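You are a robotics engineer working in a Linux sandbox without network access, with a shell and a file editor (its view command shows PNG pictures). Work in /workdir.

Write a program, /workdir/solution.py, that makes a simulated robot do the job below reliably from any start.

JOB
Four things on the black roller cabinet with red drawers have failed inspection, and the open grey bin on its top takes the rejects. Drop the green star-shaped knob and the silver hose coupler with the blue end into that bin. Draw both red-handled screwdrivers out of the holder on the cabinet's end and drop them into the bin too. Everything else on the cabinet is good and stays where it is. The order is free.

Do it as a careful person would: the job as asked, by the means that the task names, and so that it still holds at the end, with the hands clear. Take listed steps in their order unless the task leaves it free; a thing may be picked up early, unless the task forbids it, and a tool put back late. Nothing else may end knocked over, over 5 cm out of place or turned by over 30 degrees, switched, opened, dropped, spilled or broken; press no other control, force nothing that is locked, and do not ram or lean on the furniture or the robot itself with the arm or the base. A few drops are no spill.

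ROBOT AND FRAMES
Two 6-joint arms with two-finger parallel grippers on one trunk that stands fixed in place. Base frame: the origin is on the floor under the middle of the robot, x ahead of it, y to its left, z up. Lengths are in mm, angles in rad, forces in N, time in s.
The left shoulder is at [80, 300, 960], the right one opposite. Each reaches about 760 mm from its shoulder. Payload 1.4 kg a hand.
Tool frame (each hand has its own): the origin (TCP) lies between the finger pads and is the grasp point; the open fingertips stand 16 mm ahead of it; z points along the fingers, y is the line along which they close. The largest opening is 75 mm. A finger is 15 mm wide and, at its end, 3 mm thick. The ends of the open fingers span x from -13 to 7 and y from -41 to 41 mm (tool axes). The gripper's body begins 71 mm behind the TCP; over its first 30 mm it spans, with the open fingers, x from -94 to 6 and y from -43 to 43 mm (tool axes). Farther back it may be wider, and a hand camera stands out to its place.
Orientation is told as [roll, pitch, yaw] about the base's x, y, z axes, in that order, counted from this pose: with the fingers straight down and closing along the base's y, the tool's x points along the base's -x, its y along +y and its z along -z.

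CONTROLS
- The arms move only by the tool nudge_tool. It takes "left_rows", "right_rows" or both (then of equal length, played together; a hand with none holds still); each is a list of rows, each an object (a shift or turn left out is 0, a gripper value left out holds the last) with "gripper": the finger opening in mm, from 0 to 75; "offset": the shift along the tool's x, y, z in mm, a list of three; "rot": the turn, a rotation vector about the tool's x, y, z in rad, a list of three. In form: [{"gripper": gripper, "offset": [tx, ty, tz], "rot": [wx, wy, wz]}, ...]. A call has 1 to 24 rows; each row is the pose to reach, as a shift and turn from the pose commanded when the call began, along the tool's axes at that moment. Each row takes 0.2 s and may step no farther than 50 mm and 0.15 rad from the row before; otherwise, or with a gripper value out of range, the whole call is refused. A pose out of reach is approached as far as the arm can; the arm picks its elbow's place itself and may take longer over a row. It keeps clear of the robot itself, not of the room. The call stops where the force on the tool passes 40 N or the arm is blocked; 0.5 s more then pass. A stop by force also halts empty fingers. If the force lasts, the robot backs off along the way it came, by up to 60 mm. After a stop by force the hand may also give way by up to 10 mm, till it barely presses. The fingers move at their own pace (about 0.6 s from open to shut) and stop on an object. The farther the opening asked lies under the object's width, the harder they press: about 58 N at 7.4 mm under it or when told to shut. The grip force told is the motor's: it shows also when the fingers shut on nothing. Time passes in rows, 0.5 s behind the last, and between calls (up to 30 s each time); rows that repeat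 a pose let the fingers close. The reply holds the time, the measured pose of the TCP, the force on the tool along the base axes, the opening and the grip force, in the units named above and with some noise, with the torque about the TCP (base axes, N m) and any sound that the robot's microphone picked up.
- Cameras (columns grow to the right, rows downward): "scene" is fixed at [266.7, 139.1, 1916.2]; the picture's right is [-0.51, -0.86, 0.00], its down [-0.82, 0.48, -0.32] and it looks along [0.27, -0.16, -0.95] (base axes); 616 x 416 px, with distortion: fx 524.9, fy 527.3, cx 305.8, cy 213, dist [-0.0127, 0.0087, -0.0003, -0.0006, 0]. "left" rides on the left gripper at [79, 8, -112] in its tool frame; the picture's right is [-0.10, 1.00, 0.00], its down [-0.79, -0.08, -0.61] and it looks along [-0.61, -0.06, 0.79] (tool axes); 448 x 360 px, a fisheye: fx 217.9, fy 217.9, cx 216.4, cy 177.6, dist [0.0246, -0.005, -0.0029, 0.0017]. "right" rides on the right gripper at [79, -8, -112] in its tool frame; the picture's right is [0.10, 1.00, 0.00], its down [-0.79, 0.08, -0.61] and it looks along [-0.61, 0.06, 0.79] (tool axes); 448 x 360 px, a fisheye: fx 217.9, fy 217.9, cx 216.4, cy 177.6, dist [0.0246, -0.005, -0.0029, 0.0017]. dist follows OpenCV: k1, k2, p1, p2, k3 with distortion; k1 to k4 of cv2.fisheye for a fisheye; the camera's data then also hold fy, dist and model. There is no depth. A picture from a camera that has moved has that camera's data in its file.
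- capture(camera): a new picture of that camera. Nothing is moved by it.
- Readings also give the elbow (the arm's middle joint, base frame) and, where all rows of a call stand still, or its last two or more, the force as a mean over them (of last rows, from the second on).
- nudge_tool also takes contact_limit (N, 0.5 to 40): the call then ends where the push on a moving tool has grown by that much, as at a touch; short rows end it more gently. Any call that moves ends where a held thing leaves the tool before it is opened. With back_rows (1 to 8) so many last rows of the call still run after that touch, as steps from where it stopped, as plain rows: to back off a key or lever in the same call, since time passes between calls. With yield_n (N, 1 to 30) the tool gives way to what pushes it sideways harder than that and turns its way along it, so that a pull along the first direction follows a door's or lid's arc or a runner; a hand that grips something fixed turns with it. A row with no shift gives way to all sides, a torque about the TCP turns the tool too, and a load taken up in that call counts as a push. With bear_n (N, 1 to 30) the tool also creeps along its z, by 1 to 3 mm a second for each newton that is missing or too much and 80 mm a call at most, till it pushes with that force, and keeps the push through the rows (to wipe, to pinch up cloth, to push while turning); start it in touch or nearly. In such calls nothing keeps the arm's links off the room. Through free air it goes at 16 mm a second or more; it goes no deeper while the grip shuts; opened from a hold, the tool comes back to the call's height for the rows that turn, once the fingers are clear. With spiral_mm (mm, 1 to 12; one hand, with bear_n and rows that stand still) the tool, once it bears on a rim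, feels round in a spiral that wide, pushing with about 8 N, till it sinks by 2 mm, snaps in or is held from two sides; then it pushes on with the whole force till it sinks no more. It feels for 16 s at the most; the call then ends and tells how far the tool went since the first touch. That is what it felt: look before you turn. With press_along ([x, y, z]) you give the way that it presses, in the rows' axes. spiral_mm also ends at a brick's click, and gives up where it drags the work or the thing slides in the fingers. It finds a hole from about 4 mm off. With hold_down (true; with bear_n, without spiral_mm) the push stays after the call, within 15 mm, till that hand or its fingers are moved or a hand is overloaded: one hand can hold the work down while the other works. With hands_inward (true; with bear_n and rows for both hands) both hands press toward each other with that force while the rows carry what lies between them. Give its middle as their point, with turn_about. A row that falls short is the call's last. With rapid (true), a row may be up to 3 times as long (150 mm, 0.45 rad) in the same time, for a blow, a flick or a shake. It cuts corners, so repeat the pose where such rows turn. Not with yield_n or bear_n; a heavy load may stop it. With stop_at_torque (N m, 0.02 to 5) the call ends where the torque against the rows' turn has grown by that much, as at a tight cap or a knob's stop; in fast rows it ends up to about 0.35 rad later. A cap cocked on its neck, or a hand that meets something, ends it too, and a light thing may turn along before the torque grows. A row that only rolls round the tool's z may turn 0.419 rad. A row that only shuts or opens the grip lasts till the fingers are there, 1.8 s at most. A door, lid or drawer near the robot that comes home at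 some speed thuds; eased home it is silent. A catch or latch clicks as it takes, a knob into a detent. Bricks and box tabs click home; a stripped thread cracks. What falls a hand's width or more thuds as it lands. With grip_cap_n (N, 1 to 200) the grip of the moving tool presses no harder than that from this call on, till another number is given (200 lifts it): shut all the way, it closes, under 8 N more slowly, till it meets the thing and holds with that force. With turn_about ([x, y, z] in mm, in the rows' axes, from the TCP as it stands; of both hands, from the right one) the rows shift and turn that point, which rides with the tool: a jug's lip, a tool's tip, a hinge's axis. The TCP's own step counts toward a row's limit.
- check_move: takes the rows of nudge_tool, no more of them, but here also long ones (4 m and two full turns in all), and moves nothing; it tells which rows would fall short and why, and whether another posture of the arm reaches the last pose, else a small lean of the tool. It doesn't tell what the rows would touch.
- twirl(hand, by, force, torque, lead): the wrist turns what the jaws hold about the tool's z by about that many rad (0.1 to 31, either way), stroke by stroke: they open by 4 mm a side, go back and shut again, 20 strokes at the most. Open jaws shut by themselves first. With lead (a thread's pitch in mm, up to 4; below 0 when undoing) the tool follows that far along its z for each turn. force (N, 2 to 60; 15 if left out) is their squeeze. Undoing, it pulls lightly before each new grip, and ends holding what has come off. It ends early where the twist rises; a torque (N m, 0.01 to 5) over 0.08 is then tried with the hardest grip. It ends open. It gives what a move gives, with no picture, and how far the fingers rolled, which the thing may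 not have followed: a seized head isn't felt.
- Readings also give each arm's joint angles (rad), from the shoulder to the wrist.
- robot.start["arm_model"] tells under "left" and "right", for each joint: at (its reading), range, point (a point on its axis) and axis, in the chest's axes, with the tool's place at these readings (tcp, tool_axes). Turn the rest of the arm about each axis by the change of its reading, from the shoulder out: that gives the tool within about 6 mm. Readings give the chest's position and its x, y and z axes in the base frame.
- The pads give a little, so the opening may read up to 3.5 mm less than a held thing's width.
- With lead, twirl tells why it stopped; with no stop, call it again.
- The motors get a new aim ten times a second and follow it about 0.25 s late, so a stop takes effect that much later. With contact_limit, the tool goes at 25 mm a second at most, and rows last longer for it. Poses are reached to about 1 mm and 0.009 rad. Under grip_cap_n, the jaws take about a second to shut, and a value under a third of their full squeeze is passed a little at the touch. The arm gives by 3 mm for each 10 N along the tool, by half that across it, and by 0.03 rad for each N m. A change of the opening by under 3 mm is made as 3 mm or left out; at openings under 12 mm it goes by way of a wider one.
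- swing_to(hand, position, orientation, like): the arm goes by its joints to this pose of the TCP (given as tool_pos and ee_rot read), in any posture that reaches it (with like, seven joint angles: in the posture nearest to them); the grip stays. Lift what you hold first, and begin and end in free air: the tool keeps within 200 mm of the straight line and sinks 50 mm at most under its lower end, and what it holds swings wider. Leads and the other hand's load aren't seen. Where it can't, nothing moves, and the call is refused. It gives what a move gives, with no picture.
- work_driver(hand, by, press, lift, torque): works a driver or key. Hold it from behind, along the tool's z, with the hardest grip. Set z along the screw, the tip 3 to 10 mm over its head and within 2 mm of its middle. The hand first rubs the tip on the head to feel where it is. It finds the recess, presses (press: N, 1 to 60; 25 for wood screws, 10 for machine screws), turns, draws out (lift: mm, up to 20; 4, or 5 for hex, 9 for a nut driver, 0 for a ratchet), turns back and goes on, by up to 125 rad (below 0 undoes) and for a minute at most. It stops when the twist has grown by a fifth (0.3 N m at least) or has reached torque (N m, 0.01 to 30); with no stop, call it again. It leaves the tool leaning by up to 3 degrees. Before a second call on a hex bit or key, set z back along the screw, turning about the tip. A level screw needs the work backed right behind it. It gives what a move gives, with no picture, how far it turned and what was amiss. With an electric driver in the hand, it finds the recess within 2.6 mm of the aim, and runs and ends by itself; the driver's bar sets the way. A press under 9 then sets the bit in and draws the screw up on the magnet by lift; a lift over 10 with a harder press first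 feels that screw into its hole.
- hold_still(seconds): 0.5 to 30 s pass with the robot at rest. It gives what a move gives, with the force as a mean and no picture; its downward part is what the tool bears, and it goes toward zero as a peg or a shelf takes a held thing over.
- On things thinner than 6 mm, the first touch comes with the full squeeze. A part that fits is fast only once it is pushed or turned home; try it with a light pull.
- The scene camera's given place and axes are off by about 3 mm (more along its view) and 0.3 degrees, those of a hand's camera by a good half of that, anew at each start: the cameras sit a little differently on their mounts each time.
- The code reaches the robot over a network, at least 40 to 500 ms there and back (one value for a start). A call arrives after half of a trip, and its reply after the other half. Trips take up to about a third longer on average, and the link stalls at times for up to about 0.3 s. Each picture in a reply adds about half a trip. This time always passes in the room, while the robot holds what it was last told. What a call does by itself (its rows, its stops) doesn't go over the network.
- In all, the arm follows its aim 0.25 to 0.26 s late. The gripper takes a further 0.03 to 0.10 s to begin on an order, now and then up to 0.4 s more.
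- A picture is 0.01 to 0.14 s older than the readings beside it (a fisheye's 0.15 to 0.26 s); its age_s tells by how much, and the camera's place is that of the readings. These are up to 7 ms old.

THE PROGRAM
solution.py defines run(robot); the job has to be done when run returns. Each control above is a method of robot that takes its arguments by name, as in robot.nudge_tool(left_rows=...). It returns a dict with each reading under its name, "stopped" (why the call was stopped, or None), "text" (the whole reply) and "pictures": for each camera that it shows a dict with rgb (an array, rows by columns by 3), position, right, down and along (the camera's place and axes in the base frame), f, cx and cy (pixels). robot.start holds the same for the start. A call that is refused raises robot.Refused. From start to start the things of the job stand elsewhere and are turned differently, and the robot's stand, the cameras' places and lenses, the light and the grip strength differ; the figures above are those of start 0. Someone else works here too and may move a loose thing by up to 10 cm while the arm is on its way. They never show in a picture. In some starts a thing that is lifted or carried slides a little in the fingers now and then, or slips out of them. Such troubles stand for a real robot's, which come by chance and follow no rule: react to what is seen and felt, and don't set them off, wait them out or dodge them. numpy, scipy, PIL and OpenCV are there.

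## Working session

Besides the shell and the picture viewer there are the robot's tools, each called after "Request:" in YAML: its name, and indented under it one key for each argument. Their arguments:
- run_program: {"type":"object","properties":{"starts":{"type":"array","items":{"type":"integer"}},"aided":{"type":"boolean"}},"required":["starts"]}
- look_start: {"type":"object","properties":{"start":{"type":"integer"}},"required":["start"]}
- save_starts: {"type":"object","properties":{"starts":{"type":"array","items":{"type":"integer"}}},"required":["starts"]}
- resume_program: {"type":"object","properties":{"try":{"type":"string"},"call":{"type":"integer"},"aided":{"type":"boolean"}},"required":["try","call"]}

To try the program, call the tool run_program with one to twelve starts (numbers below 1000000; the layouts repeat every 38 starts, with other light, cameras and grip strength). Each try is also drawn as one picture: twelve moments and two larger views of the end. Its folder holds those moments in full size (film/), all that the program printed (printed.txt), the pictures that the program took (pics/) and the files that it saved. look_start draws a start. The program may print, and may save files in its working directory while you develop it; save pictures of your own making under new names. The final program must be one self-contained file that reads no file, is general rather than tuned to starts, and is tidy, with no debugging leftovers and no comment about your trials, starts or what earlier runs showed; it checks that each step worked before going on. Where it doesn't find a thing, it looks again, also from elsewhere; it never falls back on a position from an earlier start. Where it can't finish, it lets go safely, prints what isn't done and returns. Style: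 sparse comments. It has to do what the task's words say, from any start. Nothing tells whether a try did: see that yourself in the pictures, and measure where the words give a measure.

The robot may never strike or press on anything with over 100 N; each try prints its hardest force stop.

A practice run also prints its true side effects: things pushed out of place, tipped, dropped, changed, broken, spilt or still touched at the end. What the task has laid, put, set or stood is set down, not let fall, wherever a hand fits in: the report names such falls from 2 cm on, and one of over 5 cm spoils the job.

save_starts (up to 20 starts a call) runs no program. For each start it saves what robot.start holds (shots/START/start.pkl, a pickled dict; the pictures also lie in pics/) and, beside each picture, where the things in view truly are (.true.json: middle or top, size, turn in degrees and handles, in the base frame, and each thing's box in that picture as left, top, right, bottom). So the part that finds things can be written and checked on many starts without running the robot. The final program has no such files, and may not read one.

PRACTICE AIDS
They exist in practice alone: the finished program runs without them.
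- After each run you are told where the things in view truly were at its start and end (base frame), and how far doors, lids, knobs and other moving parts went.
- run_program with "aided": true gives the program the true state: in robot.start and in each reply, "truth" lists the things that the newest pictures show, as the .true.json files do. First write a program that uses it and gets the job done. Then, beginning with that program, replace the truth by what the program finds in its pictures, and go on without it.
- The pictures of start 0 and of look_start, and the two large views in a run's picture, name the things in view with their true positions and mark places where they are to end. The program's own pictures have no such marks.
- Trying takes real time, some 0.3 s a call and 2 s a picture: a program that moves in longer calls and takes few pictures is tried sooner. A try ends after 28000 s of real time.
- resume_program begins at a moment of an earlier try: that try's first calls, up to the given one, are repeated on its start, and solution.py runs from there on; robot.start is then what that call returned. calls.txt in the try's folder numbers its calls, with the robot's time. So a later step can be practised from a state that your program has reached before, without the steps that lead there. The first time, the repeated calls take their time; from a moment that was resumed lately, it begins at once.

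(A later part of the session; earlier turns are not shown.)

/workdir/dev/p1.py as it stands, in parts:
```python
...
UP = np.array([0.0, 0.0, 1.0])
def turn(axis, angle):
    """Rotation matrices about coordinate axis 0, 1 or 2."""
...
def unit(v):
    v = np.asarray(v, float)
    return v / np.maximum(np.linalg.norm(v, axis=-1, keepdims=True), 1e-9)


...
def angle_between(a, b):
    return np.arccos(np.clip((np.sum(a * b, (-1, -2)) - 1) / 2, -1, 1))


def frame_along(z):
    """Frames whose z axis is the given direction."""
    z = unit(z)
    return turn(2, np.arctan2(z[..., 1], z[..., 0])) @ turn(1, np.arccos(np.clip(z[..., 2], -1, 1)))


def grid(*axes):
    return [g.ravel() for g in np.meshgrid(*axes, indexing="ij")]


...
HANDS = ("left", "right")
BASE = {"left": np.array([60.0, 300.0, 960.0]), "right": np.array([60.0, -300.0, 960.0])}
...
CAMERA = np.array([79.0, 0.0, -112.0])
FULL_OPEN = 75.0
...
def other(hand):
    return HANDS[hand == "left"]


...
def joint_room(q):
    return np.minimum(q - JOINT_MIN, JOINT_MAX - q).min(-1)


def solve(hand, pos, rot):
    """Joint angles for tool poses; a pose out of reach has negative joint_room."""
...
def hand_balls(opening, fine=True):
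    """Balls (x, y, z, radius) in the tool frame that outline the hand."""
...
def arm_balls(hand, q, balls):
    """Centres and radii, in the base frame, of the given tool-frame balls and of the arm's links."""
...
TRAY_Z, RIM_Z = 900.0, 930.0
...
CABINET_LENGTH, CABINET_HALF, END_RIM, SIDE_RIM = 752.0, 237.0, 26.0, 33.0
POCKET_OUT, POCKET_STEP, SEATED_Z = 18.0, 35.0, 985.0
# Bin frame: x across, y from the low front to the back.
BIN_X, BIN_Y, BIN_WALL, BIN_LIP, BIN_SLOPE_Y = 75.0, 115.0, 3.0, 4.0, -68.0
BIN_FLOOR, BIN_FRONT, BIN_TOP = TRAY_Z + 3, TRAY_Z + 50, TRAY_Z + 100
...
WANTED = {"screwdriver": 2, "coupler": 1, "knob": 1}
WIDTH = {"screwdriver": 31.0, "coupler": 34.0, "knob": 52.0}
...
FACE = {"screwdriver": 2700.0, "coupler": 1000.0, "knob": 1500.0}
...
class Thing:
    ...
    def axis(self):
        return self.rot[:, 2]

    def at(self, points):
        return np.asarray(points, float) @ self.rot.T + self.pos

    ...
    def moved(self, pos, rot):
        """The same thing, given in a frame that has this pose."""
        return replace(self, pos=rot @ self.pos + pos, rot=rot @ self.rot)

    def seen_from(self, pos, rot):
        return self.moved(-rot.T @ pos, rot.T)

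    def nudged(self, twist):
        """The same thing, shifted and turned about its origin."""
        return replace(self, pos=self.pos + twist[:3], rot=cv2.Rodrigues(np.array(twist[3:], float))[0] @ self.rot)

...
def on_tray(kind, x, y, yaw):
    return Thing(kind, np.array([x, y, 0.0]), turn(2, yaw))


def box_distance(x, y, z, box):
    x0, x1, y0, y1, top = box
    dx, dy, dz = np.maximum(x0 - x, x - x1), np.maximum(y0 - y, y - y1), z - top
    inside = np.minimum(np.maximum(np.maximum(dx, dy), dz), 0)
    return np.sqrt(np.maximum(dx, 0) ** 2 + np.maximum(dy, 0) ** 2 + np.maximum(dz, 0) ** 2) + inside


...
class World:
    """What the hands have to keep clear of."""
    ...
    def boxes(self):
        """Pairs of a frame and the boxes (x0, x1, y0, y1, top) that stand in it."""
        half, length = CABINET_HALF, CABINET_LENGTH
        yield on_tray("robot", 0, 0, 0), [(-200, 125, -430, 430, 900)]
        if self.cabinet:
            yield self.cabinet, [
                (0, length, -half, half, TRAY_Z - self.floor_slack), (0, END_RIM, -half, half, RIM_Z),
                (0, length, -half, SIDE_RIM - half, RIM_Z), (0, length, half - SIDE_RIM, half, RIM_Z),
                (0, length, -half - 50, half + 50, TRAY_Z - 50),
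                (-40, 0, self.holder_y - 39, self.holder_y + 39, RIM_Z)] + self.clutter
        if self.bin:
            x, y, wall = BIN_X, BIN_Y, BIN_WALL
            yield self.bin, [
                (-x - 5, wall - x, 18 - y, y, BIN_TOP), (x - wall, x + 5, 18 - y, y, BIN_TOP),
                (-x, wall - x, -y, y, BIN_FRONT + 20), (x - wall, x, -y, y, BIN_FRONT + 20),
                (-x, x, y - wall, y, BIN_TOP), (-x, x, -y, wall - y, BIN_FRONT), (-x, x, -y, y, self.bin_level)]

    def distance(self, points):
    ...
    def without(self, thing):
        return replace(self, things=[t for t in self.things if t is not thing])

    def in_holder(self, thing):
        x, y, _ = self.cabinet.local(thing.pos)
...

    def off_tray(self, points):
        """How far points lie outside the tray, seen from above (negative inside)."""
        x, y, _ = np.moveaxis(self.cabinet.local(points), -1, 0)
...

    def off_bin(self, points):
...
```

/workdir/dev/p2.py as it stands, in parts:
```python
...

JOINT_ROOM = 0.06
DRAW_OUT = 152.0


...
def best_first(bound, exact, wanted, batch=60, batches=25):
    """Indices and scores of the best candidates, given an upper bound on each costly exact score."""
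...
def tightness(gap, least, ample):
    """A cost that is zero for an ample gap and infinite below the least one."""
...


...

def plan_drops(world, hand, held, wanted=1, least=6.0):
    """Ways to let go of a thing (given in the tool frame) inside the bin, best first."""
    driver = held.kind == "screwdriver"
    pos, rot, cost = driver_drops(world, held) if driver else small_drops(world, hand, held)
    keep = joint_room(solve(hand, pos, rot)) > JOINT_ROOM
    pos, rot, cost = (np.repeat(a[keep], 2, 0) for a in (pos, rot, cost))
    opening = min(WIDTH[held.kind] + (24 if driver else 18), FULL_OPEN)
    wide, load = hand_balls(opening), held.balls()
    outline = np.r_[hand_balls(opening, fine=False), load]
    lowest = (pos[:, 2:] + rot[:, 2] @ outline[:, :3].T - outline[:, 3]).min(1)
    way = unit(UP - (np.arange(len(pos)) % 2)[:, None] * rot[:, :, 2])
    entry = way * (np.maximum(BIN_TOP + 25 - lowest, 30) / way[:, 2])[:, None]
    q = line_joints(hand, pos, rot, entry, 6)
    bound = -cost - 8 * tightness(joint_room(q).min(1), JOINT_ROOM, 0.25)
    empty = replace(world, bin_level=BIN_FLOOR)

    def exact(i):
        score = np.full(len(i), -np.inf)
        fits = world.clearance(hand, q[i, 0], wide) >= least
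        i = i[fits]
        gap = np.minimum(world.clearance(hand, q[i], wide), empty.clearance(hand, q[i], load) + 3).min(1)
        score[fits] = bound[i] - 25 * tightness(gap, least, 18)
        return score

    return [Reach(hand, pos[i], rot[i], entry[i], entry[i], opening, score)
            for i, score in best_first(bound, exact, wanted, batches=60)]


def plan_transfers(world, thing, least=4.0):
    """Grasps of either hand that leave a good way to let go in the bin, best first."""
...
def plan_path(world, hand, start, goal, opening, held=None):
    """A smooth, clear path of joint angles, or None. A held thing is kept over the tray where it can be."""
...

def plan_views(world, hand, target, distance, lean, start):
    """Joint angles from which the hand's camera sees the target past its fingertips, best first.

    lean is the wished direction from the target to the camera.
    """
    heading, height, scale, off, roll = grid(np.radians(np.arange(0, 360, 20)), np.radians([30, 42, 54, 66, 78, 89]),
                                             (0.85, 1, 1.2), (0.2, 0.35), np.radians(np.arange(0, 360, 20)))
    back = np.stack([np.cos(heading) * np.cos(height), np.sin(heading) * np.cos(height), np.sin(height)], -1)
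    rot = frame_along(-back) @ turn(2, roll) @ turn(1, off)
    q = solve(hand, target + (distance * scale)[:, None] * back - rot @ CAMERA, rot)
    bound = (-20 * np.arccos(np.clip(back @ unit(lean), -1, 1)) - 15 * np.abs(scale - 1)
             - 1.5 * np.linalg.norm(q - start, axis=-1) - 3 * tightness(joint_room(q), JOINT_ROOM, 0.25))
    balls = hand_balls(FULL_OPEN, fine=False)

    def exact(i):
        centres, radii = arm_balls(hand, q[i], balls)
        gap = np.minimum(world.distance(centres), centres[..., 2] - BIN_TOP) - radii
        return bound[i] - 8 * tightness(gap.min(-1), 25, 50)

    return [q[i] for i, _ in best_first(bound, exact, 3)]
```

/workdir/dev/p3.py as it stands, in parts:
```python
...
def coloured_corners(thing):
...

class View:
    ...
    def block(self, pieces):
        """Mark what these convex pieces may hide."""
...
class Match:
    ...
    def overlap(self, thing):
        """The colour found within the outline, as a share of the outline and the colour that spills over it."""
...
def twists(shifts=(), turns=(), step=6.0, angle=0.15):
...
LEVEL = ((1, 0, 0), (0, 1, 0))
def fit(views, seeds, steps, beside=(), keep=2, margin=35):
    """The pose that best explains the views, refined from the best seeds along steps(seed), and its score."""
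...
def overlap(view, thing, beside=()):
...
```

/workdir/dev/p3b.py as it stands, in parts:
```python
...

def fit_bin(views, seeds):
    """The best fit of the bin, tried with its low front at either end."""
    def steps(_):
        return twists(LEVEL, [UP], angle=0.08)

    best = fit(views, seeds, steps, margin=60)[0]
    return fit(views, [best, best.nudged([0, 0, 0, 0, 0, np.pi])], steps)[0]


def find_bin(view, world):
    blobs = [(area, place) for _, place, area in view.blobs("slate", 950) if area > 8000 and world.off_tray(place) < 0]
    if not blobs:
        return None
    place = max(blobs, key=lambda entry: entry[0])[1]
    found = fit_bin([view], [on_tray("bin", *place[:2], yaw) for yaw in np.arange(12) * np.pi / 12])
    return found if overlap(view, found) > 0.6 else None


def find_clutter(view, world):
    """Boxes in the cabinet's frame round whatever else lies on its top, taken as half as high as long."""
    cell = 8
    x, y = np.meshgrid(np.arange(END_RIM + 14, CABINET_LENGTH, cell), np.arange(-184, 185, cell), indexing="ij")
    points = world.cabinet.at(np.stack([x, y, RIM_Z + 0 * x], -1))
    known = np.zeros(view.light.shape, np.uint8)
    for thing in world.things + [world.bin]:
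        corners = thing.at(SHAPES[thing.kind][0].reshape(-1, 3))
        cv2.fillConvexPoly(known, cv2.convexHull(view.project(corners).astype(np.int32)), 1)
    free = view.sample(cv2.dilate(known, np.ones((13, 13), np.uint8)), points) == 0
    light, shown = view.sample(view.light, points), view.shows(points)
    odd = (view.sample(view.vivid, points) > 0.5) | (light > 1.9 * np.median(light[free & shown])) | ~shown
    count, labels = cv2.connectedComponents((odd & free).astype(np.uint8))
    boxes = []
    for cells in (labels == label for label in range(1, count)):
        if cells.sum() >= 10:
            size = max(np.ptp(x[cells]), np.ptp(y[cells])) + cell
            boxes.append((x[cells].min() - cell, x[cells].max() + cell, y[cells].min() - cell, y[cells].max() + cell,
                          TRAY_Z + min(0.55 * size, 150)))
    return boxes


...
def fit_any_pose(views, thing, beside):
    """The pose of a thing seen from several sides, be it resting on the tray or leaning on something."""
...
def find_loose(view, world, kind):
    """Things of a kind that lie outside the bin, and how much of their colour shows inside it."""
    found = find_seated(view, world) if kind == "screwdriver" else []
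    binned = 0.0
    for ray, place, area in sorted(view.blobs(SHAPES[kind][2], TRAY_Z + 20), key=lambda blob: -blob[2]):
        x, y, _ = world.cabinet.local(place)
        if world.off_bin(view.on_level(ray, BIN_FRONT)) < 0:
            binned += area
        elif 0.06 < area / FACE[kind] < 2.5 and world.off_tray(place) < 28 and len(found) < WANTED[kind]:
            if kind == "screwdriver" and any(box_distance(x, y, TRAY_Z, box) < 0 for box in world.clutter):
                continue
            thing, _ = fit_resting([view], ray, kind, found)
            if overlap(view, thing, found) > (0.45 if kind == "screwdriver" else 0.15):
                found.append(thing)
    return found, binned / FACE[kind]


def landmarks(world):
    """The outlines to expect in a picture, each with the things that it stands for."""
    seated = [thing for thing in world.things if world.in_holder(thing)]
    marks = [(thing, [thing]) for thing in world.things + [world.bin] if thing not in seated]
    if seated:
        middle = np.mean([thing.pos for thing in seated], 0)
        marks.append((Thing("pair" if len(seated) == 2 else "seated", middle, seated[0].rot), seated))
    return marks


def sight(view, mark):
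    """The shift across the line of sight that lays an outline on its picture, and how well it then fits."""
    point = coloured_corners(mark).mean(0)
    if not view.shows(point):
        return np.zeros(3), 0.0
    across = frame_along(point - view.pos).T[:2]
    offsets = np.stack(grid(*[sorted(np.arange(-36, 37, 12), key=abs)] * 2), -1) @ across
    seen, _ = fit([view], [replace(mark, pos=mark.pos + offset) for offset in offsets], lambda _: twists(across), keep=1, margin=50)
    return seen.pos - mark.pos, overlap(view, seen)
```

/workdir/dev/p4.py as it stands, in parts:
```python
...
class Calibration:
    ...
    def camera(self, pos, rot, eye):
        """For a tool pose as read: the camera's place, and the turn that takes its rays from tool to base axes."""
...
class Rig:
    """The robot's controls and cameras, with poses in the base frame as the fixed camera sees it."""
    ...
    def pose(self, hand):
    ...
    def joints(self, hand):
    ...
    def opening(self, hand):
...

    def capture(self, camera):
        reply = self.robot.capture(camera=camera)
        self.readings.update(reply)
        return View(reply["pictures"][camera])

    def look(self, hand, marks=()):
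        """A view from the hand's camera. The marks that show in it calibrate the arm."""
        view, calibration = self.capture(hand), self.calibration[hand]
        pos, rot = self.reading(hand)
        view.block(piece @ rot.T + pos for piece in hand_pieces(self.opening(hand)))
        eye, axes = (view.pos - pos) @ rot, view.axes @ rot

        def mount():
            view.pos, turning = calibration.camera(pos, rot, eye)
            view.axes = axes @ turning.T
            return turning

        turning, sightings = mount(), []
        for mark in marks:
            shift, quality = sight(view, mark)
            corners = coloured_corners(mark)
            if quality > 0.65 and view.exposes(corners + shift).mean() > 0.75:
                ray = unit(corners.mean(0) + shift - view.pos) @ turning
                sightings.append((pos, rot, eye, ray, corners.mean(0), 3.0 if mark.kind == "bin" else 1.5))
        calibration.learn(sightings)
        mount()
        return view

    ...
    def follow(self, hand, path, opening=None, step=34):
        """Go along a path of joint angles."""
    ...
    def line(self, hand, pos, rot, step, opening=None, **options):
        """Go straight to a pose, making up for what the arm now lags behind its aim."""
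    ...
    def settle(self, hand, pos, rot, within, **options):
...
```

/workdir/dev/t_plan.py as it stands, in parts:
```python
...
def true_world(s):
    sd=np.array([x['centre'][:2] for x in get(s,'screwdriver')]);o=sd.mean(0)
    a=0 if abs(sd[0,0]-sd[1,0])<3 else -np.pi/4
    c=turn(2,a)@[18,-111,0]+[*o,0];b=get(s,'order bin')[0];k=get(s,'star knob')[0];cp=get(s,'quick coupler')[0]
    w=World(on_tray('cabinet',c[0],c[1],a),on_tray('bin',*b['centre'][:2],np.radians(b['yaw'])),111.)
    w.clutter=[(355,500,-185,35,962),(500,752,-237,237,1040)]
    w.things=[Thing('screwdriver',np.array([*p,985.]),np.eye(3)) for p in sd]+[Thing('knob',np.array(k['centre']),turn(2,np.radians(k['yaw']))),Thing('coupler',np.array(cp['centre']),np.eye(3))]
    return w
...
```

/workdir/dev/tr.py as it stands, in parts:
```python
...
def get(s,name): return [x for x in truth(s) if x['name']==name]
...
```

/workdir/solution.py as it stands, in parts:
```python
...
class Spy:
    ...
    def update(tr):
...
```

View /workdir/view/a.png

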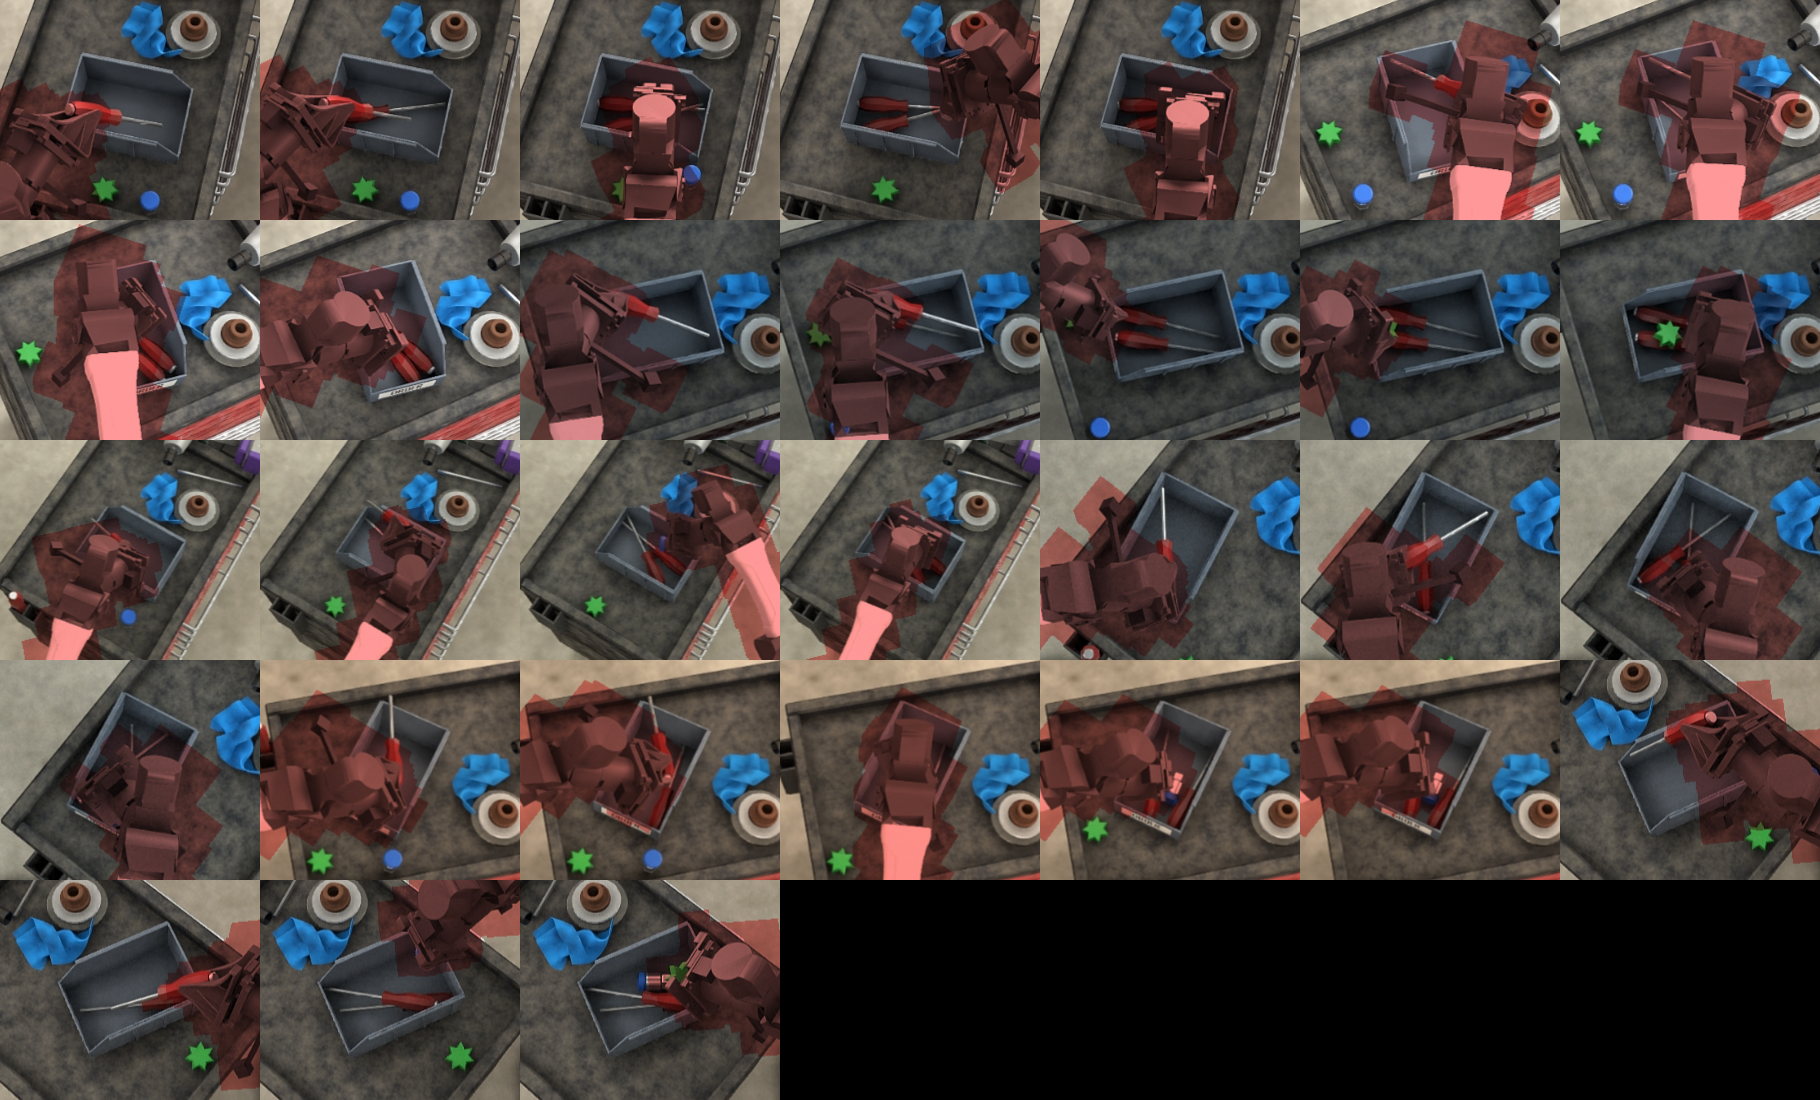

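```bash
cd /workdir/dev && python3 - <<'EOF'
s=open('p2.py').read()
s=s.replace("JOINT_ROOM = 0.06\n","JOINT_ROOM = 0.08\n").replace("DRAW_OUT = 152.0\n","DRAW_OUT = 156.0\nLOOKING_OPEN = 16.0\n")
a=s.index('def plan_views(')
s=s[:a]+'''def plan_views(world, hand, points, distance, lean, start):
    """Joint angles from which the hand's camera sees the points past its fingers, best first.

    lean is the wished direction from the points to the camera.
    """
    heading, height, scale, off, roll = grid(np.radians(np.arange(0, 360, 20)), np.radians([30, 42, 54, 66, 78, 89]),
                                             (0.85, 1, 1.2), (0.25, 0.4), np.radians(np.arange(0, 360, 20)))
    back = np.stack([np.cos(heading) * np.cos(height), np.sin(heading) * np.cos(height), np.sin(height)], -1)
    rot = frame_along(-back) @ turn(2, roll) @ turn(1, off)
    eye = np.mean(points, 0) + (distance * scale)[:, None] * back
    q = solve(hand, eye - rot @ CAMERA, rot)
    x, y, z = np.moveaxis((points - eye[:, None]) @ rot, -1, 0)
    down, aside = np.arctan2(-x, z), np.abs(y) / np.hypot(x, z)
    hidden = (down < 0) | (aside > 1) | (down > 0.45 + 0.8 * np.maximum(aside - 0.15, 0))
    bound = (-20 * np.arccos(np.clip(back @ unit(lean), -1, 1)) - 15 * np.abs(scale - 1) - 25 * hidden.mean(1)
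             - 3 * np.linalg.norm(q - start, axis=-1) - 3 * tightness(joint_room(q), JOINT_ROOM, 0.25))
    balls = hand_balls(FULL_OPEN, fine=False)

    def exact(i):
        centres, radii = arm_balls(hand, q[i], balls)
        gap = np.minimum(world.distance(centres), centres[..., 2] - BIN_TOP) - radii
        return bound[i] - 8 * tightness(gap.min(-1), 30, 55)

    return [q[i] for i, _ in best_first(bound, exact, 3)]
'''
open('p2.py','w').write(s)

s=open('p3b.py').read()
s=s.replace('''def fit_bin(views, seeds):
    """The best fit of the bin, tried with its low front at either end."""
    def steps(_):
        return twists(LEVEL, [UP], angle=0.08)

    best = fit(views, seeds, steps, margin=60)[0]
    return fit(views, [best, best.nudged([0, 0, 0, 0, 0, np.pi])], steps)[0]


def find_bin(view, world):
    blobs = [(area, place) for _, place, area in view.blobs("slate", 950) if area > 8000 and world.off_tray(place) < 0]
    if not blobs:
        return None
    place = max(blobs, key=lambda entry: entry[0])[1]
    found = fit_bin([view], [on_tray("bin", *place[:2], yaw) for yaw in np.arange(12) * np.pi / 12])
    return found if overlap(view, found) > 0.6 else None
''','''def fit_bin(view, seeds, margin=60):
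    return fit([view], seeds, lambda _: twists(LEVEL, [UP], angle=0.08), margin=margin)[0]


def find_bin(view, world):
    blobs = [(area, place) for _, place, area in view.blobs("slate", 950) if area > 8000 and world.off_tray(place) < 0]
    if not blobs:
        return None
    place = max(blobs, key=lambda entry: entry[0])[1]
    found = fit_bin(view, [on_tray("bin", *place[:2], yaw) for yaw in np.arange(12) * np.pi / 12])
    found = fit_bin(view, [found, found.nudged([0, 0, 0, 0, 0, np.pi])])
    return found if overlap(view, found) > 0.5 else None


def track_bin(view, last):
    """The bin in a view that shows only a part of it; the very same object if it has not moved."""
    found = fit_bin(view, [last])
    if np.linalg.norm(coloured_corners(found) - coloured_corners(last), axis=1).max() < 12 and overlap(view, last) > 0.3:
        return last
    shifts = np.arange(-100, 101, 25)
    return fit_bin(view, [last] + [last.nudged([x, y, 0, 0, 0, yaw]) for x, y, yaw in zip(*grid(shifts, shifts, (-0.4, 0, 0.4)))], 140)
''')
s=s.replace('''        elif 0.06 < area / FACE[kind] < 2.5 and world.off_tray(place) < 28 and len(found) < WANTED[kind]:
            if kind == "screwdriver" and any(box_distance(x, y, TRAY_Z, box) < 0 for box in world.clutter):
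                continue
''','''        elif 0.06 < area / FACE[kind] < 2.5 and world.off_tray(place) < 28 and x < RACK_X and len(found) < WANTED[kind]:
            if kind == "screwdriver" and any(box_distance(x, y, TRAY_Z, box) < 0 for box in world.clutter):
                continue
''')
s=s.replace('''    x, y = np.meshgrid(np.arange(END_RIM + 14, CABINET_LENGTH, cell)''','''    x, y = np.meshgrid(np.arange(END_RIM + 14, RACK_X, cell)''')
a=s.index('def landmarks(');b=s.index('def sight(')
s=s[:a]+'''def outline(world, thing):
    """What to expect of a thing in a picture: two handles in the holder show as one patch."""
    if not world.in_holder(thing):
        return thing
    seated = [t.pos for t in world.things if world.in_holder(t)]
    return Thing("pair" if len(seated) == 2 else "seated", np.mean(seated, 0), thing.rot)


def landmarks(world):
    """One outline of each kind, of the things that stand as the fixed camera can tell for sure."""
    marks = [outline(world, thing) for thing in world.things if thing.axis[2] > 0.95]
    return list({mark.kind: mark for mark in marks}.values()) + [world.bin]


'''+s[b:]
open('p3b.py','w').write(s)

s=open('p1.py').read()
s=s.replace('''POCKET_OUT, POCKET_STEP, SEATED_Z = 18.0, 35.0, 985.0
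''','''POCKET_OUT, POCKET_STEP, SEATED_Z = 18.0, 35.0, 985.0
RACK_X, RACK_TOP = 550.0, 1080.0
''').replace('''                (0, length, -half - 50, half + 50, TRAY_Z - 50),
''','''                (0, length, -half - 50, half + 50, TRAY_Z - 50), (RACK_X, length, -half, half, RACK_TOP),
''')
open('p1.py','w').write(s)

s=open('p4.py').read()
s=s.replace('''    def look(self, hand, marks=()):''','''    def scene(self):
        view = self.capture("scene")
        cube = np.stack(grid(*[(-1, 1)] * 3), -1)
        for hand in HANDS:
            centres, radii = arm_balls(hand, self.joints(hand), hand_balls(self.opening(hand), fine=False))
            view.block(centres[:, None] + (0.8 * radii + 10)[:, None, None] * cube)
        return view

    def look(self, hand, marks=()):''')
s=s.replace('''    def capture(self, camera):''','''    def holds(self, hand, kind):
        return self.readings[hand + "_finger_force"] > 8 and abs(self.opening(hand) - WIDTH[kind]) < 0.25 * WIDTH[kind]

    def capture(self, camera):''')
open('p4.py','w').write(s)
EOF
cat > p5.py <<'EOF'


# ---------------------------------------------------------------- the job

PARK = {"left": np.array([0.55, -0.45, 1.75, 1.0, 0, 0]), "right": np.array([-0.55, -0.45, 1.75, 1.0, 0, 0])}
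ROUNDS = 16
TOUCH = 25


class Job:
    def __init__(self, robot):
        self.rig, self.world = Rig(robot), World()
        self.released, self.binned = dict.fromkeys(WANTED, 0), dict.fromkeys(WANTED, 0)
        self.failures = []

    def around(self, hand):
        return replace(self.world, idle_arm=(other(hand), self.rig.joints(other(hand))))

    def travel(self, hand, goal, opening=None, held=None):
        widest = max(opening or 0, self.rig.opening(hand))
        path = plan_path(self.around(hand), hand, self.rig.joints(hand), goal, widest, held)
        return path is not None and self.rig.follow(hand, path, opening)

    def park(self):
        for hand in sorted(HANDS, key=lambda h: -np.abs(self.rig.joints(h) - PARK[h]).max()):
            for _ in range(3):
                if np.abs(self.rig.joints(hand) - PARK[hand]).max() < 0.15 or self.travel(hand, PARK[hand]):
                    break
                pos, rot = self.rig.pose(hand)
                self.rig.line(hand, pos + 40 * unit(UP - rot[:, 2]), rot, 8, contact_limit=TOUCH)

    def rise(self):
        """Take the hands from their start, beside the cabinet, out of the fixed camera's way."""
        for hand in HANDS:
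            pos, rot = self.rig.pose(hand)
            if self.rig.line(hand, pos + 90 * UP, rot, 25):
                self.rig.follow(hand, np.linspace(self.rig.joints(hand), PARK[hand], 50))

    def view_from(self, hand, points, distance, lean, roll=None):
        start = self.rig.joints(hand)
        if roll is not None:
            start[5] = roll
        for goal in plan_views(self.around(hand), hand, np.array(points, float), distance, lean, start):
            if self.travel(hand, goal, LOOKING_OPEN):
                return self.rig.look(hand, landmarks(self.world) if self.world.bin else ())
        return None

    def views(self):
        """The fixed camera's view, then, for as long as more are asked for, each hand's from several places."""
        yield self.rig.scene()
        if self.world.cabinet:
            places = self.world.cabinet.at([(x, y, RIM_Z) for x, y in ((110, 110), (110, -110), (300, -110), (300, 110))])
        else:
            places = [(520, y, RIM_Z) for y in (200, 0, -200)]
        for hand in HANDS:
            for place in places:
                if view := self.view_from(hand, [place], 330, UP):
                    yield view
            self.park()
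        yield self.rig.scene()

    def locate_cabinet(self):
        found = next(filter(None, map(find_cabinet, self.views())), None)
        if found:
            self.world.cabinet, self.world.holder_y = found
        self.park()
        return found is not None

    def survey(self):
        """Find the bin, count what is in it and find what is not; False if the bin is nowhere."""
        world, found_bin = self.world, None
        loose = {kind: [] for kind in WANTED}
        for view in self.views():
            found_bin = found_bin or find_bin(view, world)
            if not found_bin:
                continue
            world.bin = found_bin
            for kind in WANTED:
                if len(loose[kind]) + self.binned[kind] < WANTED[kind]:
                    things, share = find_loose(view, world, kind)
                    loose[kind] = max(loose[kind], things, key=len)
                    # One thing may hide another, so those let go in the bin count once their colour shows there.
                    seen = max(1 + (share > 1.2), self.released[kind]) if share > 0.15 else 0
                    self.binned[kind] = min(max(seen, self.binned[kind]), WANTED[kind] - len(loose[kind]))
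            world.things = sum(loose.values(), [])
            if len(world.things) + sum(self.binned.values()) >= sum(WANTED.values()):
                break
        world.bin_level = BIN_FLOOR + WIDTH["screwdriver"] * any(self.binned.values())
        self.park()
        return found_bin is not None

    def calibrate(self):
        points = [coloured_corners(mark).mean(0) for mark in landmarks(self.world)]
        for hand in HANDS:
            homeward = unit((BASE[hand] - np.mean(points, 0)) * [1, 1, 0])
            for lean, roll in ((UP + 0.8 * homeward, 0), (UP, 2.5), (UP, -2.5)):
                self.view_from(hand, points, 350, lean, roll)
            self.park()

    def inspect(self, thing):
        """Measure from close by how a thing lies."""
        hand = min(HANDS, key=lambda h: np.linalg.norm(thing.pos - BASE[h]))
        place = coloured_corners(thing).mean(0)
        homeward = unit((BASE[hand] - place) * [1, 1, 0])
        leans = [UP] + [UP + turn(2, angle) @ homeward for angle in (1.5, -1.5)]
        views = [view for lean in leans if (view := self.view_from(hand, [place], 230, lean))]
        self.park()
        rest = self.world.without(thing).things
        views = [view for view in views if sight(view, thing)[1] > 0.1]
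        if views:
            self.world.things = rest + [fit_any_pose(views, thing, rest)]

    def choose(self):
        """The next thing and its grasp. The long screwdrivers go first, while the bin is empty."""
        for least in (4, 0, -4):
            options = []
            for thing in self.world.things:
                tried = [old for kind, old in self.failures if kind == thing.kind]
                for score, grasp, _ in plan_transfers(self.world, thing, least):
                    again = sum(np.linalg.norm(old.pos - grasp.pos) < 15 and angle_between(old.rot, grasp.rot) < 0.4 for old in tried)
                    options.append((score + 100 * (thing.kind == "screwdriver") - 15 * len(tried) - 20 * again, thing, grasp))
            if options:
                return max(options, key=lambda option: option[0])[1:]
        return None

    def close_in(self, reach, pos):
        """Feel along a reach's way in; True if the hand got there, or all but."""
        rig, hand = self.rig, reach.hand
        if all(rig.line(hand, pos + share * reach.entry, reach.rot, step, contact_limit=TOUCH) for share, step in ((0.35, 10), (0, 5))):
            rig.settle(hand, pos, reach.rot, 2, contact_limit=TOUCH)
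        return np.linalg.norm(rig.pose(hand)[0] - pos) < 7

    def pick(self, thing, grasp):
        """Grip and lift a thing. Gives the thing in the tool frame, or None with the hand empty."""
        rig, hand = self.rig, grasp.hand
        if not self.travel(hand, solve(hand, grasp.pos + grasp.entry, grasp.rot), grasp.opening):
            return None
        shift, quality = sight(rig.look(hand, landmarks(self.world)), outline(self.world, thing))
        doubted = sum(np.linalg.norm(old.pos - grasp.pos) < 15 for _, old in self.failures) >= 2
        if quality > 0.35 and np.linalg.norm(shift) < 15:
            pos = grasp.pos + (shift @ grasp.rot[:, 1]) * grasp.rot[:, 1]
        elif doubted:
            pos = grasp.pos
        else:
            print(f"The {thing.kind} is not where it was.")
            return None
        rig.settle(hand, pos + grasp.entry, grasp.rot, 3)
        if self.close_in(grasp, pos):
            rig.grip(hand, 0)
            if rig.holds(hand, thing.kind):
                lifted = rig.line(hand, pos + grasp.exit, grasp.rot, 16)
                if not rig.holds(hand, thing.kind):
                    print(f"The {thing.kind} slipped out while it was lifted.")
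                    return None
                if lifted:
                    return thing.seen_from(grasp.pos, grasp.rot)
                self.put_back(grasp, pos)
                return None
            rig.grip(hand, grasp.opening)
        print(f"The {thing.kind} could not be gripped.")
        rig.line(hand, pos + grasp.entry, grasp.rot, 10, contact_limit=TOUCH)
        return None

    def put_back(self, grasp, pos):
        self.rig.line(grasp.hand, pos, grasp.rot, 8, contact_limit=TOUCH)
        self.rig.grip(grasp.hand, grasp.opening)
        self.rig.line(grasp.hand, pos + grasp.entry, grasp.rot, 10, contact_limit=TOUCH)

    def deliver(self, held, grasp):
        """Let go of the held thing in the bin, or else where it came from; True for the bin."""
        rig, hand = self.rig, grasp.hand
        for least in (6, 6, 6, 2, -2):
            for drop in plan_drops(self.around(hand), hand, held, least):
                if self.travel(hand, solve(hand, drop.pos + drop.entry, drop.rot), held=held) and self.release(held, drop):
                    return True
                if not rig.holds(hand, held.kind):
                    print(f"The {held.kind} slipped out while it was carried.")
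                    return False
        print(f"There is no way into the bin with the {held.kind}.")
        self.travel(hand, solve(hand, grasp.pos + grasp.exit, grasp.rot), held=held)
        self.put_back(grasp, grasp.pos)
        return False

    def release(self, held, drop):
        """From over the bin: lower the held thing, let go and come up again."""
        rig, hand, last = self.rig, drop.hand, self.world.bin
        self.world.bin = track_bin(rig.scene(), last)
        if self.world.bin is not last or not rig.holds(hand, held.kind):
            return False
        arrived = self.close_in(drop, drop.pos)
        balls = held.moved(*rig.pose(hand)).balls()[:, :3]
        inside = self.world.off_bin(balls).max() < 0 and balls[:, 2].min() < BIN_FRONT + 15
        done = (arrived or inside) and rig.holds(hand, held.kind)
        if done:
            rig.grip(hand, drop.opening)
            self.released[held.kind] += 1
        rig.line(hand, drop.pos + drop.exit, drop.rot, 12)
        return done

    def work(self):
        self.rise()
        if not (self.locate_cabinet() and self.survey()):
            print("The cabinet with its bin was not found.")
            return
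        self.world.clutter = find_clutter(self.rig.scene(), self.world)
        self.calibrate()
        for _ in range(ROUNDS):
            if not self.survey() or not self.world.things:
                return
            troubled = {kind for kind, _ in self.failures}
            for thing in list(self.world.things):
                if not self.world.in_holder(thing) and (thing.axis[2] < 0.95 or thing.kind in troubled):
                    self.inspect(thing)
            if not (choice := self.choose()):
                print("What is left is out of the hands' reach.")
                return
            thing, grasp = choice
            held = self.pick(thing, grasp)
            if held:
                self.world = self.world.without(thing)
            if not (held and self.deliver(held, grasp)):
                self.failures.append((thing.kind, grasp))
            self.park()
        self.survey()

    def report(self):
        missing = [f"{count - self.binned[kind]} {kind}" for kind, count in WANTED.items() if self.binned[kind] < count]
        print("Not done. Not seen in the bin: " + ", ".join(missing) if missing else "All four rejects are in the bin.")


def run(robot):
    job = Job(robot)
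    try:
        job.work()
    except robot.Refused as refusal:
        print(f"A move was refused: {refusal}")
        job.park()
    job.report()
EOF
python3 - <<'EOF'
s=open('/workdir/dev/p2.py').read()
s=s.replace("def plan_drops(world, hand, held, wanted=1, least=6.0):\n    \"\"\"Ways to let go of a thing (given in the tool frame) inside the bin, best first.\"\"\"","def plan_drops(world, hand, held, least=6.0):\n    \"\"\"The best way, if there is any, to let go of a thing (given in the tool frame) inside the bin.\"\"\"")
s=s.replace("best_first(bound, exact, wanted, batches=60)","best_first(bound, exact, 1, batches=60)")
open('/workdir/dev/p2.py','w').write(s)
EOF
cat > spy.py <<'EOF'


import pickle,builtins,time
OUT=open('trace.txt','w')
def log(*a): builtins.print(*a,file=OUT,flush=True)
def print(*a): log('PRINT',*a);builtins.print(*a)
np.set_printoptions(precision=1,suppress=True,linewidth=250)
NAME={'star knob':'knob','quick coupler':'coupler','screwdriver':'screwdriver','order bin':'bin'}
class Spy:
    def __init__(s,robot): s.r=robot;s.start={k:v for k,v in robot.start.items() if k!='truth'};s.Refused=robot.Refused;s.log=[];s.n=0;s.state=dict(robot.start)
    def __getattr__(s,name):
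        def f(**kw):
            r=getattr(s.r,name)(**kw);s.n+=1;s.state.update(r)
            if name=='capture':
                s.log.append((s.n,kw['camera'],r['pictures'][kw['camera']],{k:v for k,v in s.state.items() if k not in('pictures','arm_model')}))
                tr=r.get('truth') or [];tr=tr['things'] if isinstance(tr,dict) else tr
                log(f'  #{s.n} shot',kw['camera'],*([f"{NAME[x['name']][:2]}{np.array(x['centre']).astype(int)}t{x['tilt']}" for x in tr if x['name'] in NAME] if kw['camera']=='scene' else []))
            elif name=='nudge_tool':
                h='left' if 'left_rows' in kw else 'right';extra=[l for l in r['text'].split('\n') if not l.startswith(('left','right','chest','clock'))]
                log(f"  #{s.n} {r['clock']} {h[0]} n{len(kw[h+'_rows'])} {r[h+'_tool_pos']} F{r[h+'_wrist_force']} op{r[h+'_opening']} g{r[h+'_finger_force']}",'STOP '+r['stopped'] if r['stopped'] else '',*extra)
            return {k:v for k,v in r.items() if k!='truth'}
        return f
def desc(t): return f'{t.kind[:2]}{t.pos}'+('' if t.axis[2]>.99 else f'ax{t.axis}')
def wrap(cls,name,after):
    f=getattr(cls,name)
    def g(self,*a,**k):
        r=f(self,*a,**k);after(self,r,*a,**k);return r
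    setattr(cls,name,g)
wrap(Job,'survey',lambda j,r:log('SURVEY',r,j.binned.values(),*[desc(t) for t in j.world.things+[j.world.bin] if t]))
wrap(Job,'inspect',lambda j,r,t:log('INSPECT',desc(t),'->',desc(j.world.things[-1])))
wrap(Job,'choose',lambda j,r:log('CHOOSE',r and (desc(r[0]),r[1].hand,r[1].pos,r[1].rot[:,2],round(float(r[1].score)))))
wrap(Job,'travel',lambda j,r,*a,**k:r or log('TRAVEL FAILED'))
wrap(Job,'close_in',lambda j,r,reach,pos:log('CLOSE_IN',r,pos,j.rig.pose(reach.hand)[0]-pos,round(float(reach.score))))
wrap(Job,'release',lambda j,r,held,d:log('RELEASE',r,desc(held.moved(d.pos,d.rot))))
def _looked(rig,v,hand,marks=()):
    E=rig.calibration[hand].errors;log('LOOK',*[f'{m.kind[:2]}{np.linalg.norm(s):.0f}({q:.2f})' for m in marks for s,q in [sight(v,m)]],'n',len(rig.calibration[hand].sightings),np.degrees(E[:6]),E[6:9])
wrap(Rig,'look',_looked)
_grip=Rig.grip
def grip(rig,hand,opening):
    rig.capture(hand);r=rig.robot.capture(camera='scene');tr=rig.robot.state.get('truth') or [];tr=tr['things'] if isinstance(tr,dict) else tr
    log('GRIP',opening,'tcp',rig.pose(hand)[0]);return _grip(rig,hand,opening)
if EXTRA: Rig.grip=grip
_run=run
def run(robot):
    spy=Spy(robot)
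    try: _run(spy)
    finally: pickle.dump(spy.log,open('log.pkl','wb'))
EOF
cat > mk.sh <<'EOF'
#!/bin/bash
cd /workdir/dev; cat p1.py p2.py p3.py p3b.py p4.py p5.py > ../solution.py
if [ -n "$1" ]; then echo "EXTRA=$1" >> ../solution.py; cat spy.py >> ../solution.py; fi
python3 -m py_compile ../solution.py && wc -l ../solution.py
EOF
chmod +x mk.sh; ./mk.sh 1; sed -i 's/w.clutter=\[(355,500,-185,35,962),(500,752,-237,237,1040)\]/w.clutter=[(355,500,-185,35,975)]/' t_plan.py; python3 t_plan.py
```

```text
1365 ../solution.py
0 S l g-14 d-44 pit24 z1058 sl48 tip921 yz0.5 | S l g-0 d-42 pit36 z1058 sl48 tip921 yz0.4 | C l g-3 d-12 pit60 z988 | K l g-17 d-18 pit65 z990 1s
1 S l g-8 d-35 pit36 z1030 sl36 tip921 yz0.7 | S l g-0 d-31 pit6 z996 sl24 tip921 yz0.7 | C r g-3 d-7 pit66 z977 | K l g-9 d-11 pit70 z974 2s
2 S r g-14 d-36 pit6 z1030 sl36 tip921 yz0.7 | S r g-0 d-36 pit6 z1030 sl36 tip921 yz0.7 | C r g-5 d-10 pit54 z977 | K l g-9 d-19 pit60 z999 2s
3 S l g-8 d-36 pit36 z1030 sl36 tip921 yz0.7 | S l g-0 d-35 pit6 z1030 sl36 tip921 yz0.7 | C l g-2 d-6 pit66 z977 | K l g-6 d-15 pit55 z982 1s
4 S l g-8 d-22 pit18 z978 sl18 tip921 yz0.6 | S r g-0 d-25 pit42 z996 sl24 tip921 yz0.5 | C r g-1 d-8 pit72 z976 | K r g-1 d-11 pit80 z965 2s
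5 S l g-8 d-33 pit30 z993 sl18 tip936 yz0.7 | S l g-0 d-33 pit12 z996 sl24 tip921 yz0.8 | C r g-1 d-10 pit72 z976 | K l g-6 d-15 pit75 z975 1s
6 S l g-8 d-36 pit36 z1030 sl36 tip921 yz0.7 | S l g-1 d-34 pit54 z1030 sl36 tip921 yz0.5 | K l g-3 d-6 pit70 z962 | C r g-9 d-16 pit66 z1000 2s
7 S l g-12 d-36 pit30 z1030 sl36 tip921 yz0.7 | S l g-0 d-31 pit6 z996 sl24 tip921 yz0.7 | C r g-1 d-5 pit78 z975 | K l g-3 d-12 pit60 z973 1s
8 S l g-11 d-42 pit30 z1058 sl48 tip921 yz0.4 | S l g-0 d-37 pit42 z1045 sl42 tip921 yz0.4 | K l g-4 d-18 pit60 z988 | C r g-26 d-17 pit54 z990 2s
9 S l g-17 d-42 pit30 z1058 sl48 tip921 yz0.4 | S l g-0 d-38 pit42 z1045 sl42 tip921 yz0.4 | C r g-19 d-3 pit42 z978 | K l g-22 d-21 pit60 z990 1s
10 S r g-17 d-27 pit18 z978 sl18 tip921 yz0.7 | S r g-0 d-30 pit6 z996 sl24 tip921 yz0.7 | C r g-1 d-8 pit72 z976 | K l g-2 d-9 pit65 z960 2s
11 S l g-12 d-35 pit30 z1028 sl30 tip936 yz0.6 | S l g-0 d-31 pit6 z996 sl24 tip921 yz0.7 | C r g-1 d-5 pit72 z976 | K l g-17 d-10 pit70 z962 2s
12 S l g-11 d-42 pit30 z1058 sl48 tip921 yz0.4 | S l g-0 d-37 pit42 z1045 sl42 tip921 yz0.5 | C r g-2 d-11 pit66 z975 | NONE 1s
13 S r g-9 d-36 pit30 z1030 sl36 tip921 yz0.7 | S l g-0 d-28 pit42 z996 sl24 tip921 yz0.7 | C r g-1 d-8 pit78 z975 | K l g-1 d-15 pit75 z976 2s
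14 S l g-8 d-31 pit18 z1014 sl30 tip921 yz0.7 | S l g-0 d-34 pit24 z1030 sl36 tip921 yz0.7 | K r g-0 d-12 pit80 z976 | C l g-33 d-6 pit24 z978 3s
15 S l g-11 d-41 pit30 z1014 sl30 tip921 yz0.9 | S l g-0 d-36 pit18 z996 sl24 tip921 yz0.9 | C r g-2 d-11 pit66 z974 | K l g-16 d-17 pit60 z973 1s
16 S r g-14 d-27 pit18 z996 sl24 tip921 yz0.7 | S r g-0 d-29 pit12 z996 sl24 tip921 yz0.7 | C r g-3 d-7 pit66 z977 | K l g-11 d-20 pit65 z990 1s
17 S l g-11 d-37 pit30 z1028 sl30 tip936 yz0.7 | S l g-0 d-35 pit42 z1030 sl36 tip921 yz0.7 | C l g-2 d-6 pit66 z977 | K l g-8 d-13 pit60 z971 1s
18 S l g-16 d-26 pit12 z978 sl18 tip921 yz0.7 | S l g-0 d-28 pit30 z996 sl24 tip921 yz0.7 | C r g-2 d-11 pit66 z987 | K l g-2 d-15 pit70 z974 1s
19 S r g-13 d-37 pit6 z1030 sl36 tip921 yz0.7 | S r g-0 d-37 pit6 z1030 sl36 tip921 yz0.7 | C r g-1 d-16 pit72 z999 | K l g-9 d-22 pit65 z1005 2s
20 S r g-13 d-36 pit6 z1030 sl36 tip921 yz0.7 | S l g-0 d-36 pit48 z1045 sl42 tip921 yz0.4 | C l g-2 d-11 pit66 z987 | K l g-2 d-16 pit65 z990 2s
21 S r g-14 d-25 pit12 z978 sl18 tip921 yz0.7 | S r g-0 d-29 pit12 z996 sl24 tip921 yz0.7 | K l g-2 d-18 pit65 z977 | C r g-23 d-5 pit36 z978 2s
22 S r g-7 d-33 pit30 z996 sl24 tip921 yz0.8 | S r g-0 d-28 pit18 z996 sl24 tip921 yz0.7 | C r g-2 d-6 pit66 z977 | K r g-19 d-12 pit55 z972 2s
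23 S l g-10 d-26 pit42 z996 sl24 tip921 yz0.6 | S l g-0 d-26 pit48 z996 sl24 tip921 yz0.6 | C l g-7 d-6 pit48 z978 | K l g-5 d-13 pit60 z971 1s
24 S l g-8 d-33 pit36 z1030 sl36 tip921 yz0.6 | S l g-0 d-28 pit6 z1014 sl30 tip921 yz0.6 | C r g-3 d-5 pit66 z977 | K l g-6 d-12 pit55 z970 1s
25 S l g-10 d-35 pit36 z1030 sl36 tip921 yz0.7 | S l g-0 d-31 pit6 z996 sl24 tip921 yz0.7 | C l g-1 d-5 pit72 z976 | K l g-3 d-8 pit85 z966 1s
26 S r g-17 d-21 pit18 z978 sl18 tip921 yz0.6 | S r g-0 d-30 pit6 z993 sl18 tip936 yz0.6 | C r g-1 d-8 pit72 z976 | K l g-3 d-7 pit65 z960 2s
27 S l g-8 d-39 pit30 z1030 sl36 tip921 yz0.7 | S l g-0 d-39 pit42 z1045 sl42 tip921 yz0.6 | C r g-5 d-6 pit54 z978 | K l g-24 d-16 pit70 z991 1s
28 S r g-7 d-35 pit42 z1030 sl36 tip921 yz0.7 | S l g-0 d-33 pit18 z996 sl24 tip921 yz0.8 | K r g-9 d-13 pit55 z972 | C r g-14 d-12 pit66 z968 3s
29 S l g-11 d-42 pit30 z1058 sl48 tip921 yz0.4 | S l g-0 d-38 pit42 z1045 sl42 tip921 yz0.5 | C r g-3 d-10 pit60 z977 | K l g-3 d-18 pit60 z988 1s
30 S l g-8 d-38 pit30 z996 sl24 tip921 yz0.9 | S l g-0 d-33 pit12 z996 sl24 tip921 yz0.8 | C r g-1 d-8 pit72 z976 | K l g-19 d-13 pit60 z973 1s
31 S l g-8 d-33 pit30 z993 sl18 tip936 yz0.7 | S l g-0 d-32 pit12 z993 sl18 tip936 yz0.7 | C r g-1 d-10 pit72 z976 | K l g-9 d-15 pit75 z975 1s
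32 S l g-11 d-31 pit30 z993 sl18 tip936 yz0.7 | S l g-0 d-29 pit36 z996 sl24 tip921 yz0.7 | C r g-4 d-8 pit60 z977 | K l g-14 d-15 pit65 z974 1s
33 S l g-8 d-34 pit36 z1030 sl36 tip921 yz0.6 | S l g-0 d-34 pit36 z1030 sl36 tip921 yz0.6 | C l g-2 d-5 pit72 z976 | K l g-4 d-9 pit60 z959 1s
34 S r g-17 d-31 pit12 z996 sl24 tip921 yz0.8 | S l g-0 d-33 pit54 z1030 sl36 tip921 yz0.4 | K l g-1 d-11 pit80 z965 | C r g-7 d-9 pit66 z977 2s
35 S r g-9 d-37 pit30 z1030 sl36 tip921 yz0.7 | S l g-0 d-28 pit42 z996 sl24 tip921 yz0.7 | K r g-3 d-11 pit65 z971 | C r g-1 d-14 pit72 z986 2s
36 S r g-14 d-36 pit6 z1030 sl36 tip921 yz0.7 | S l g-0 d-36 pit48 z1045 sl42 tip921 yz0.3 | C r g-3 d-5 pit66 z977 | K r g-14 d-15 pit60 z984 2s
37 S l g-8 d-33 pit36 z1030 sl36 tip921 yz0.6 | S l g-0 d-33 pit36 z1030 sl36 tip921 yz0.6 | C l g-4 d-5 pit60 z977 | K l g-11 d-5 pit75 z963 1s
```

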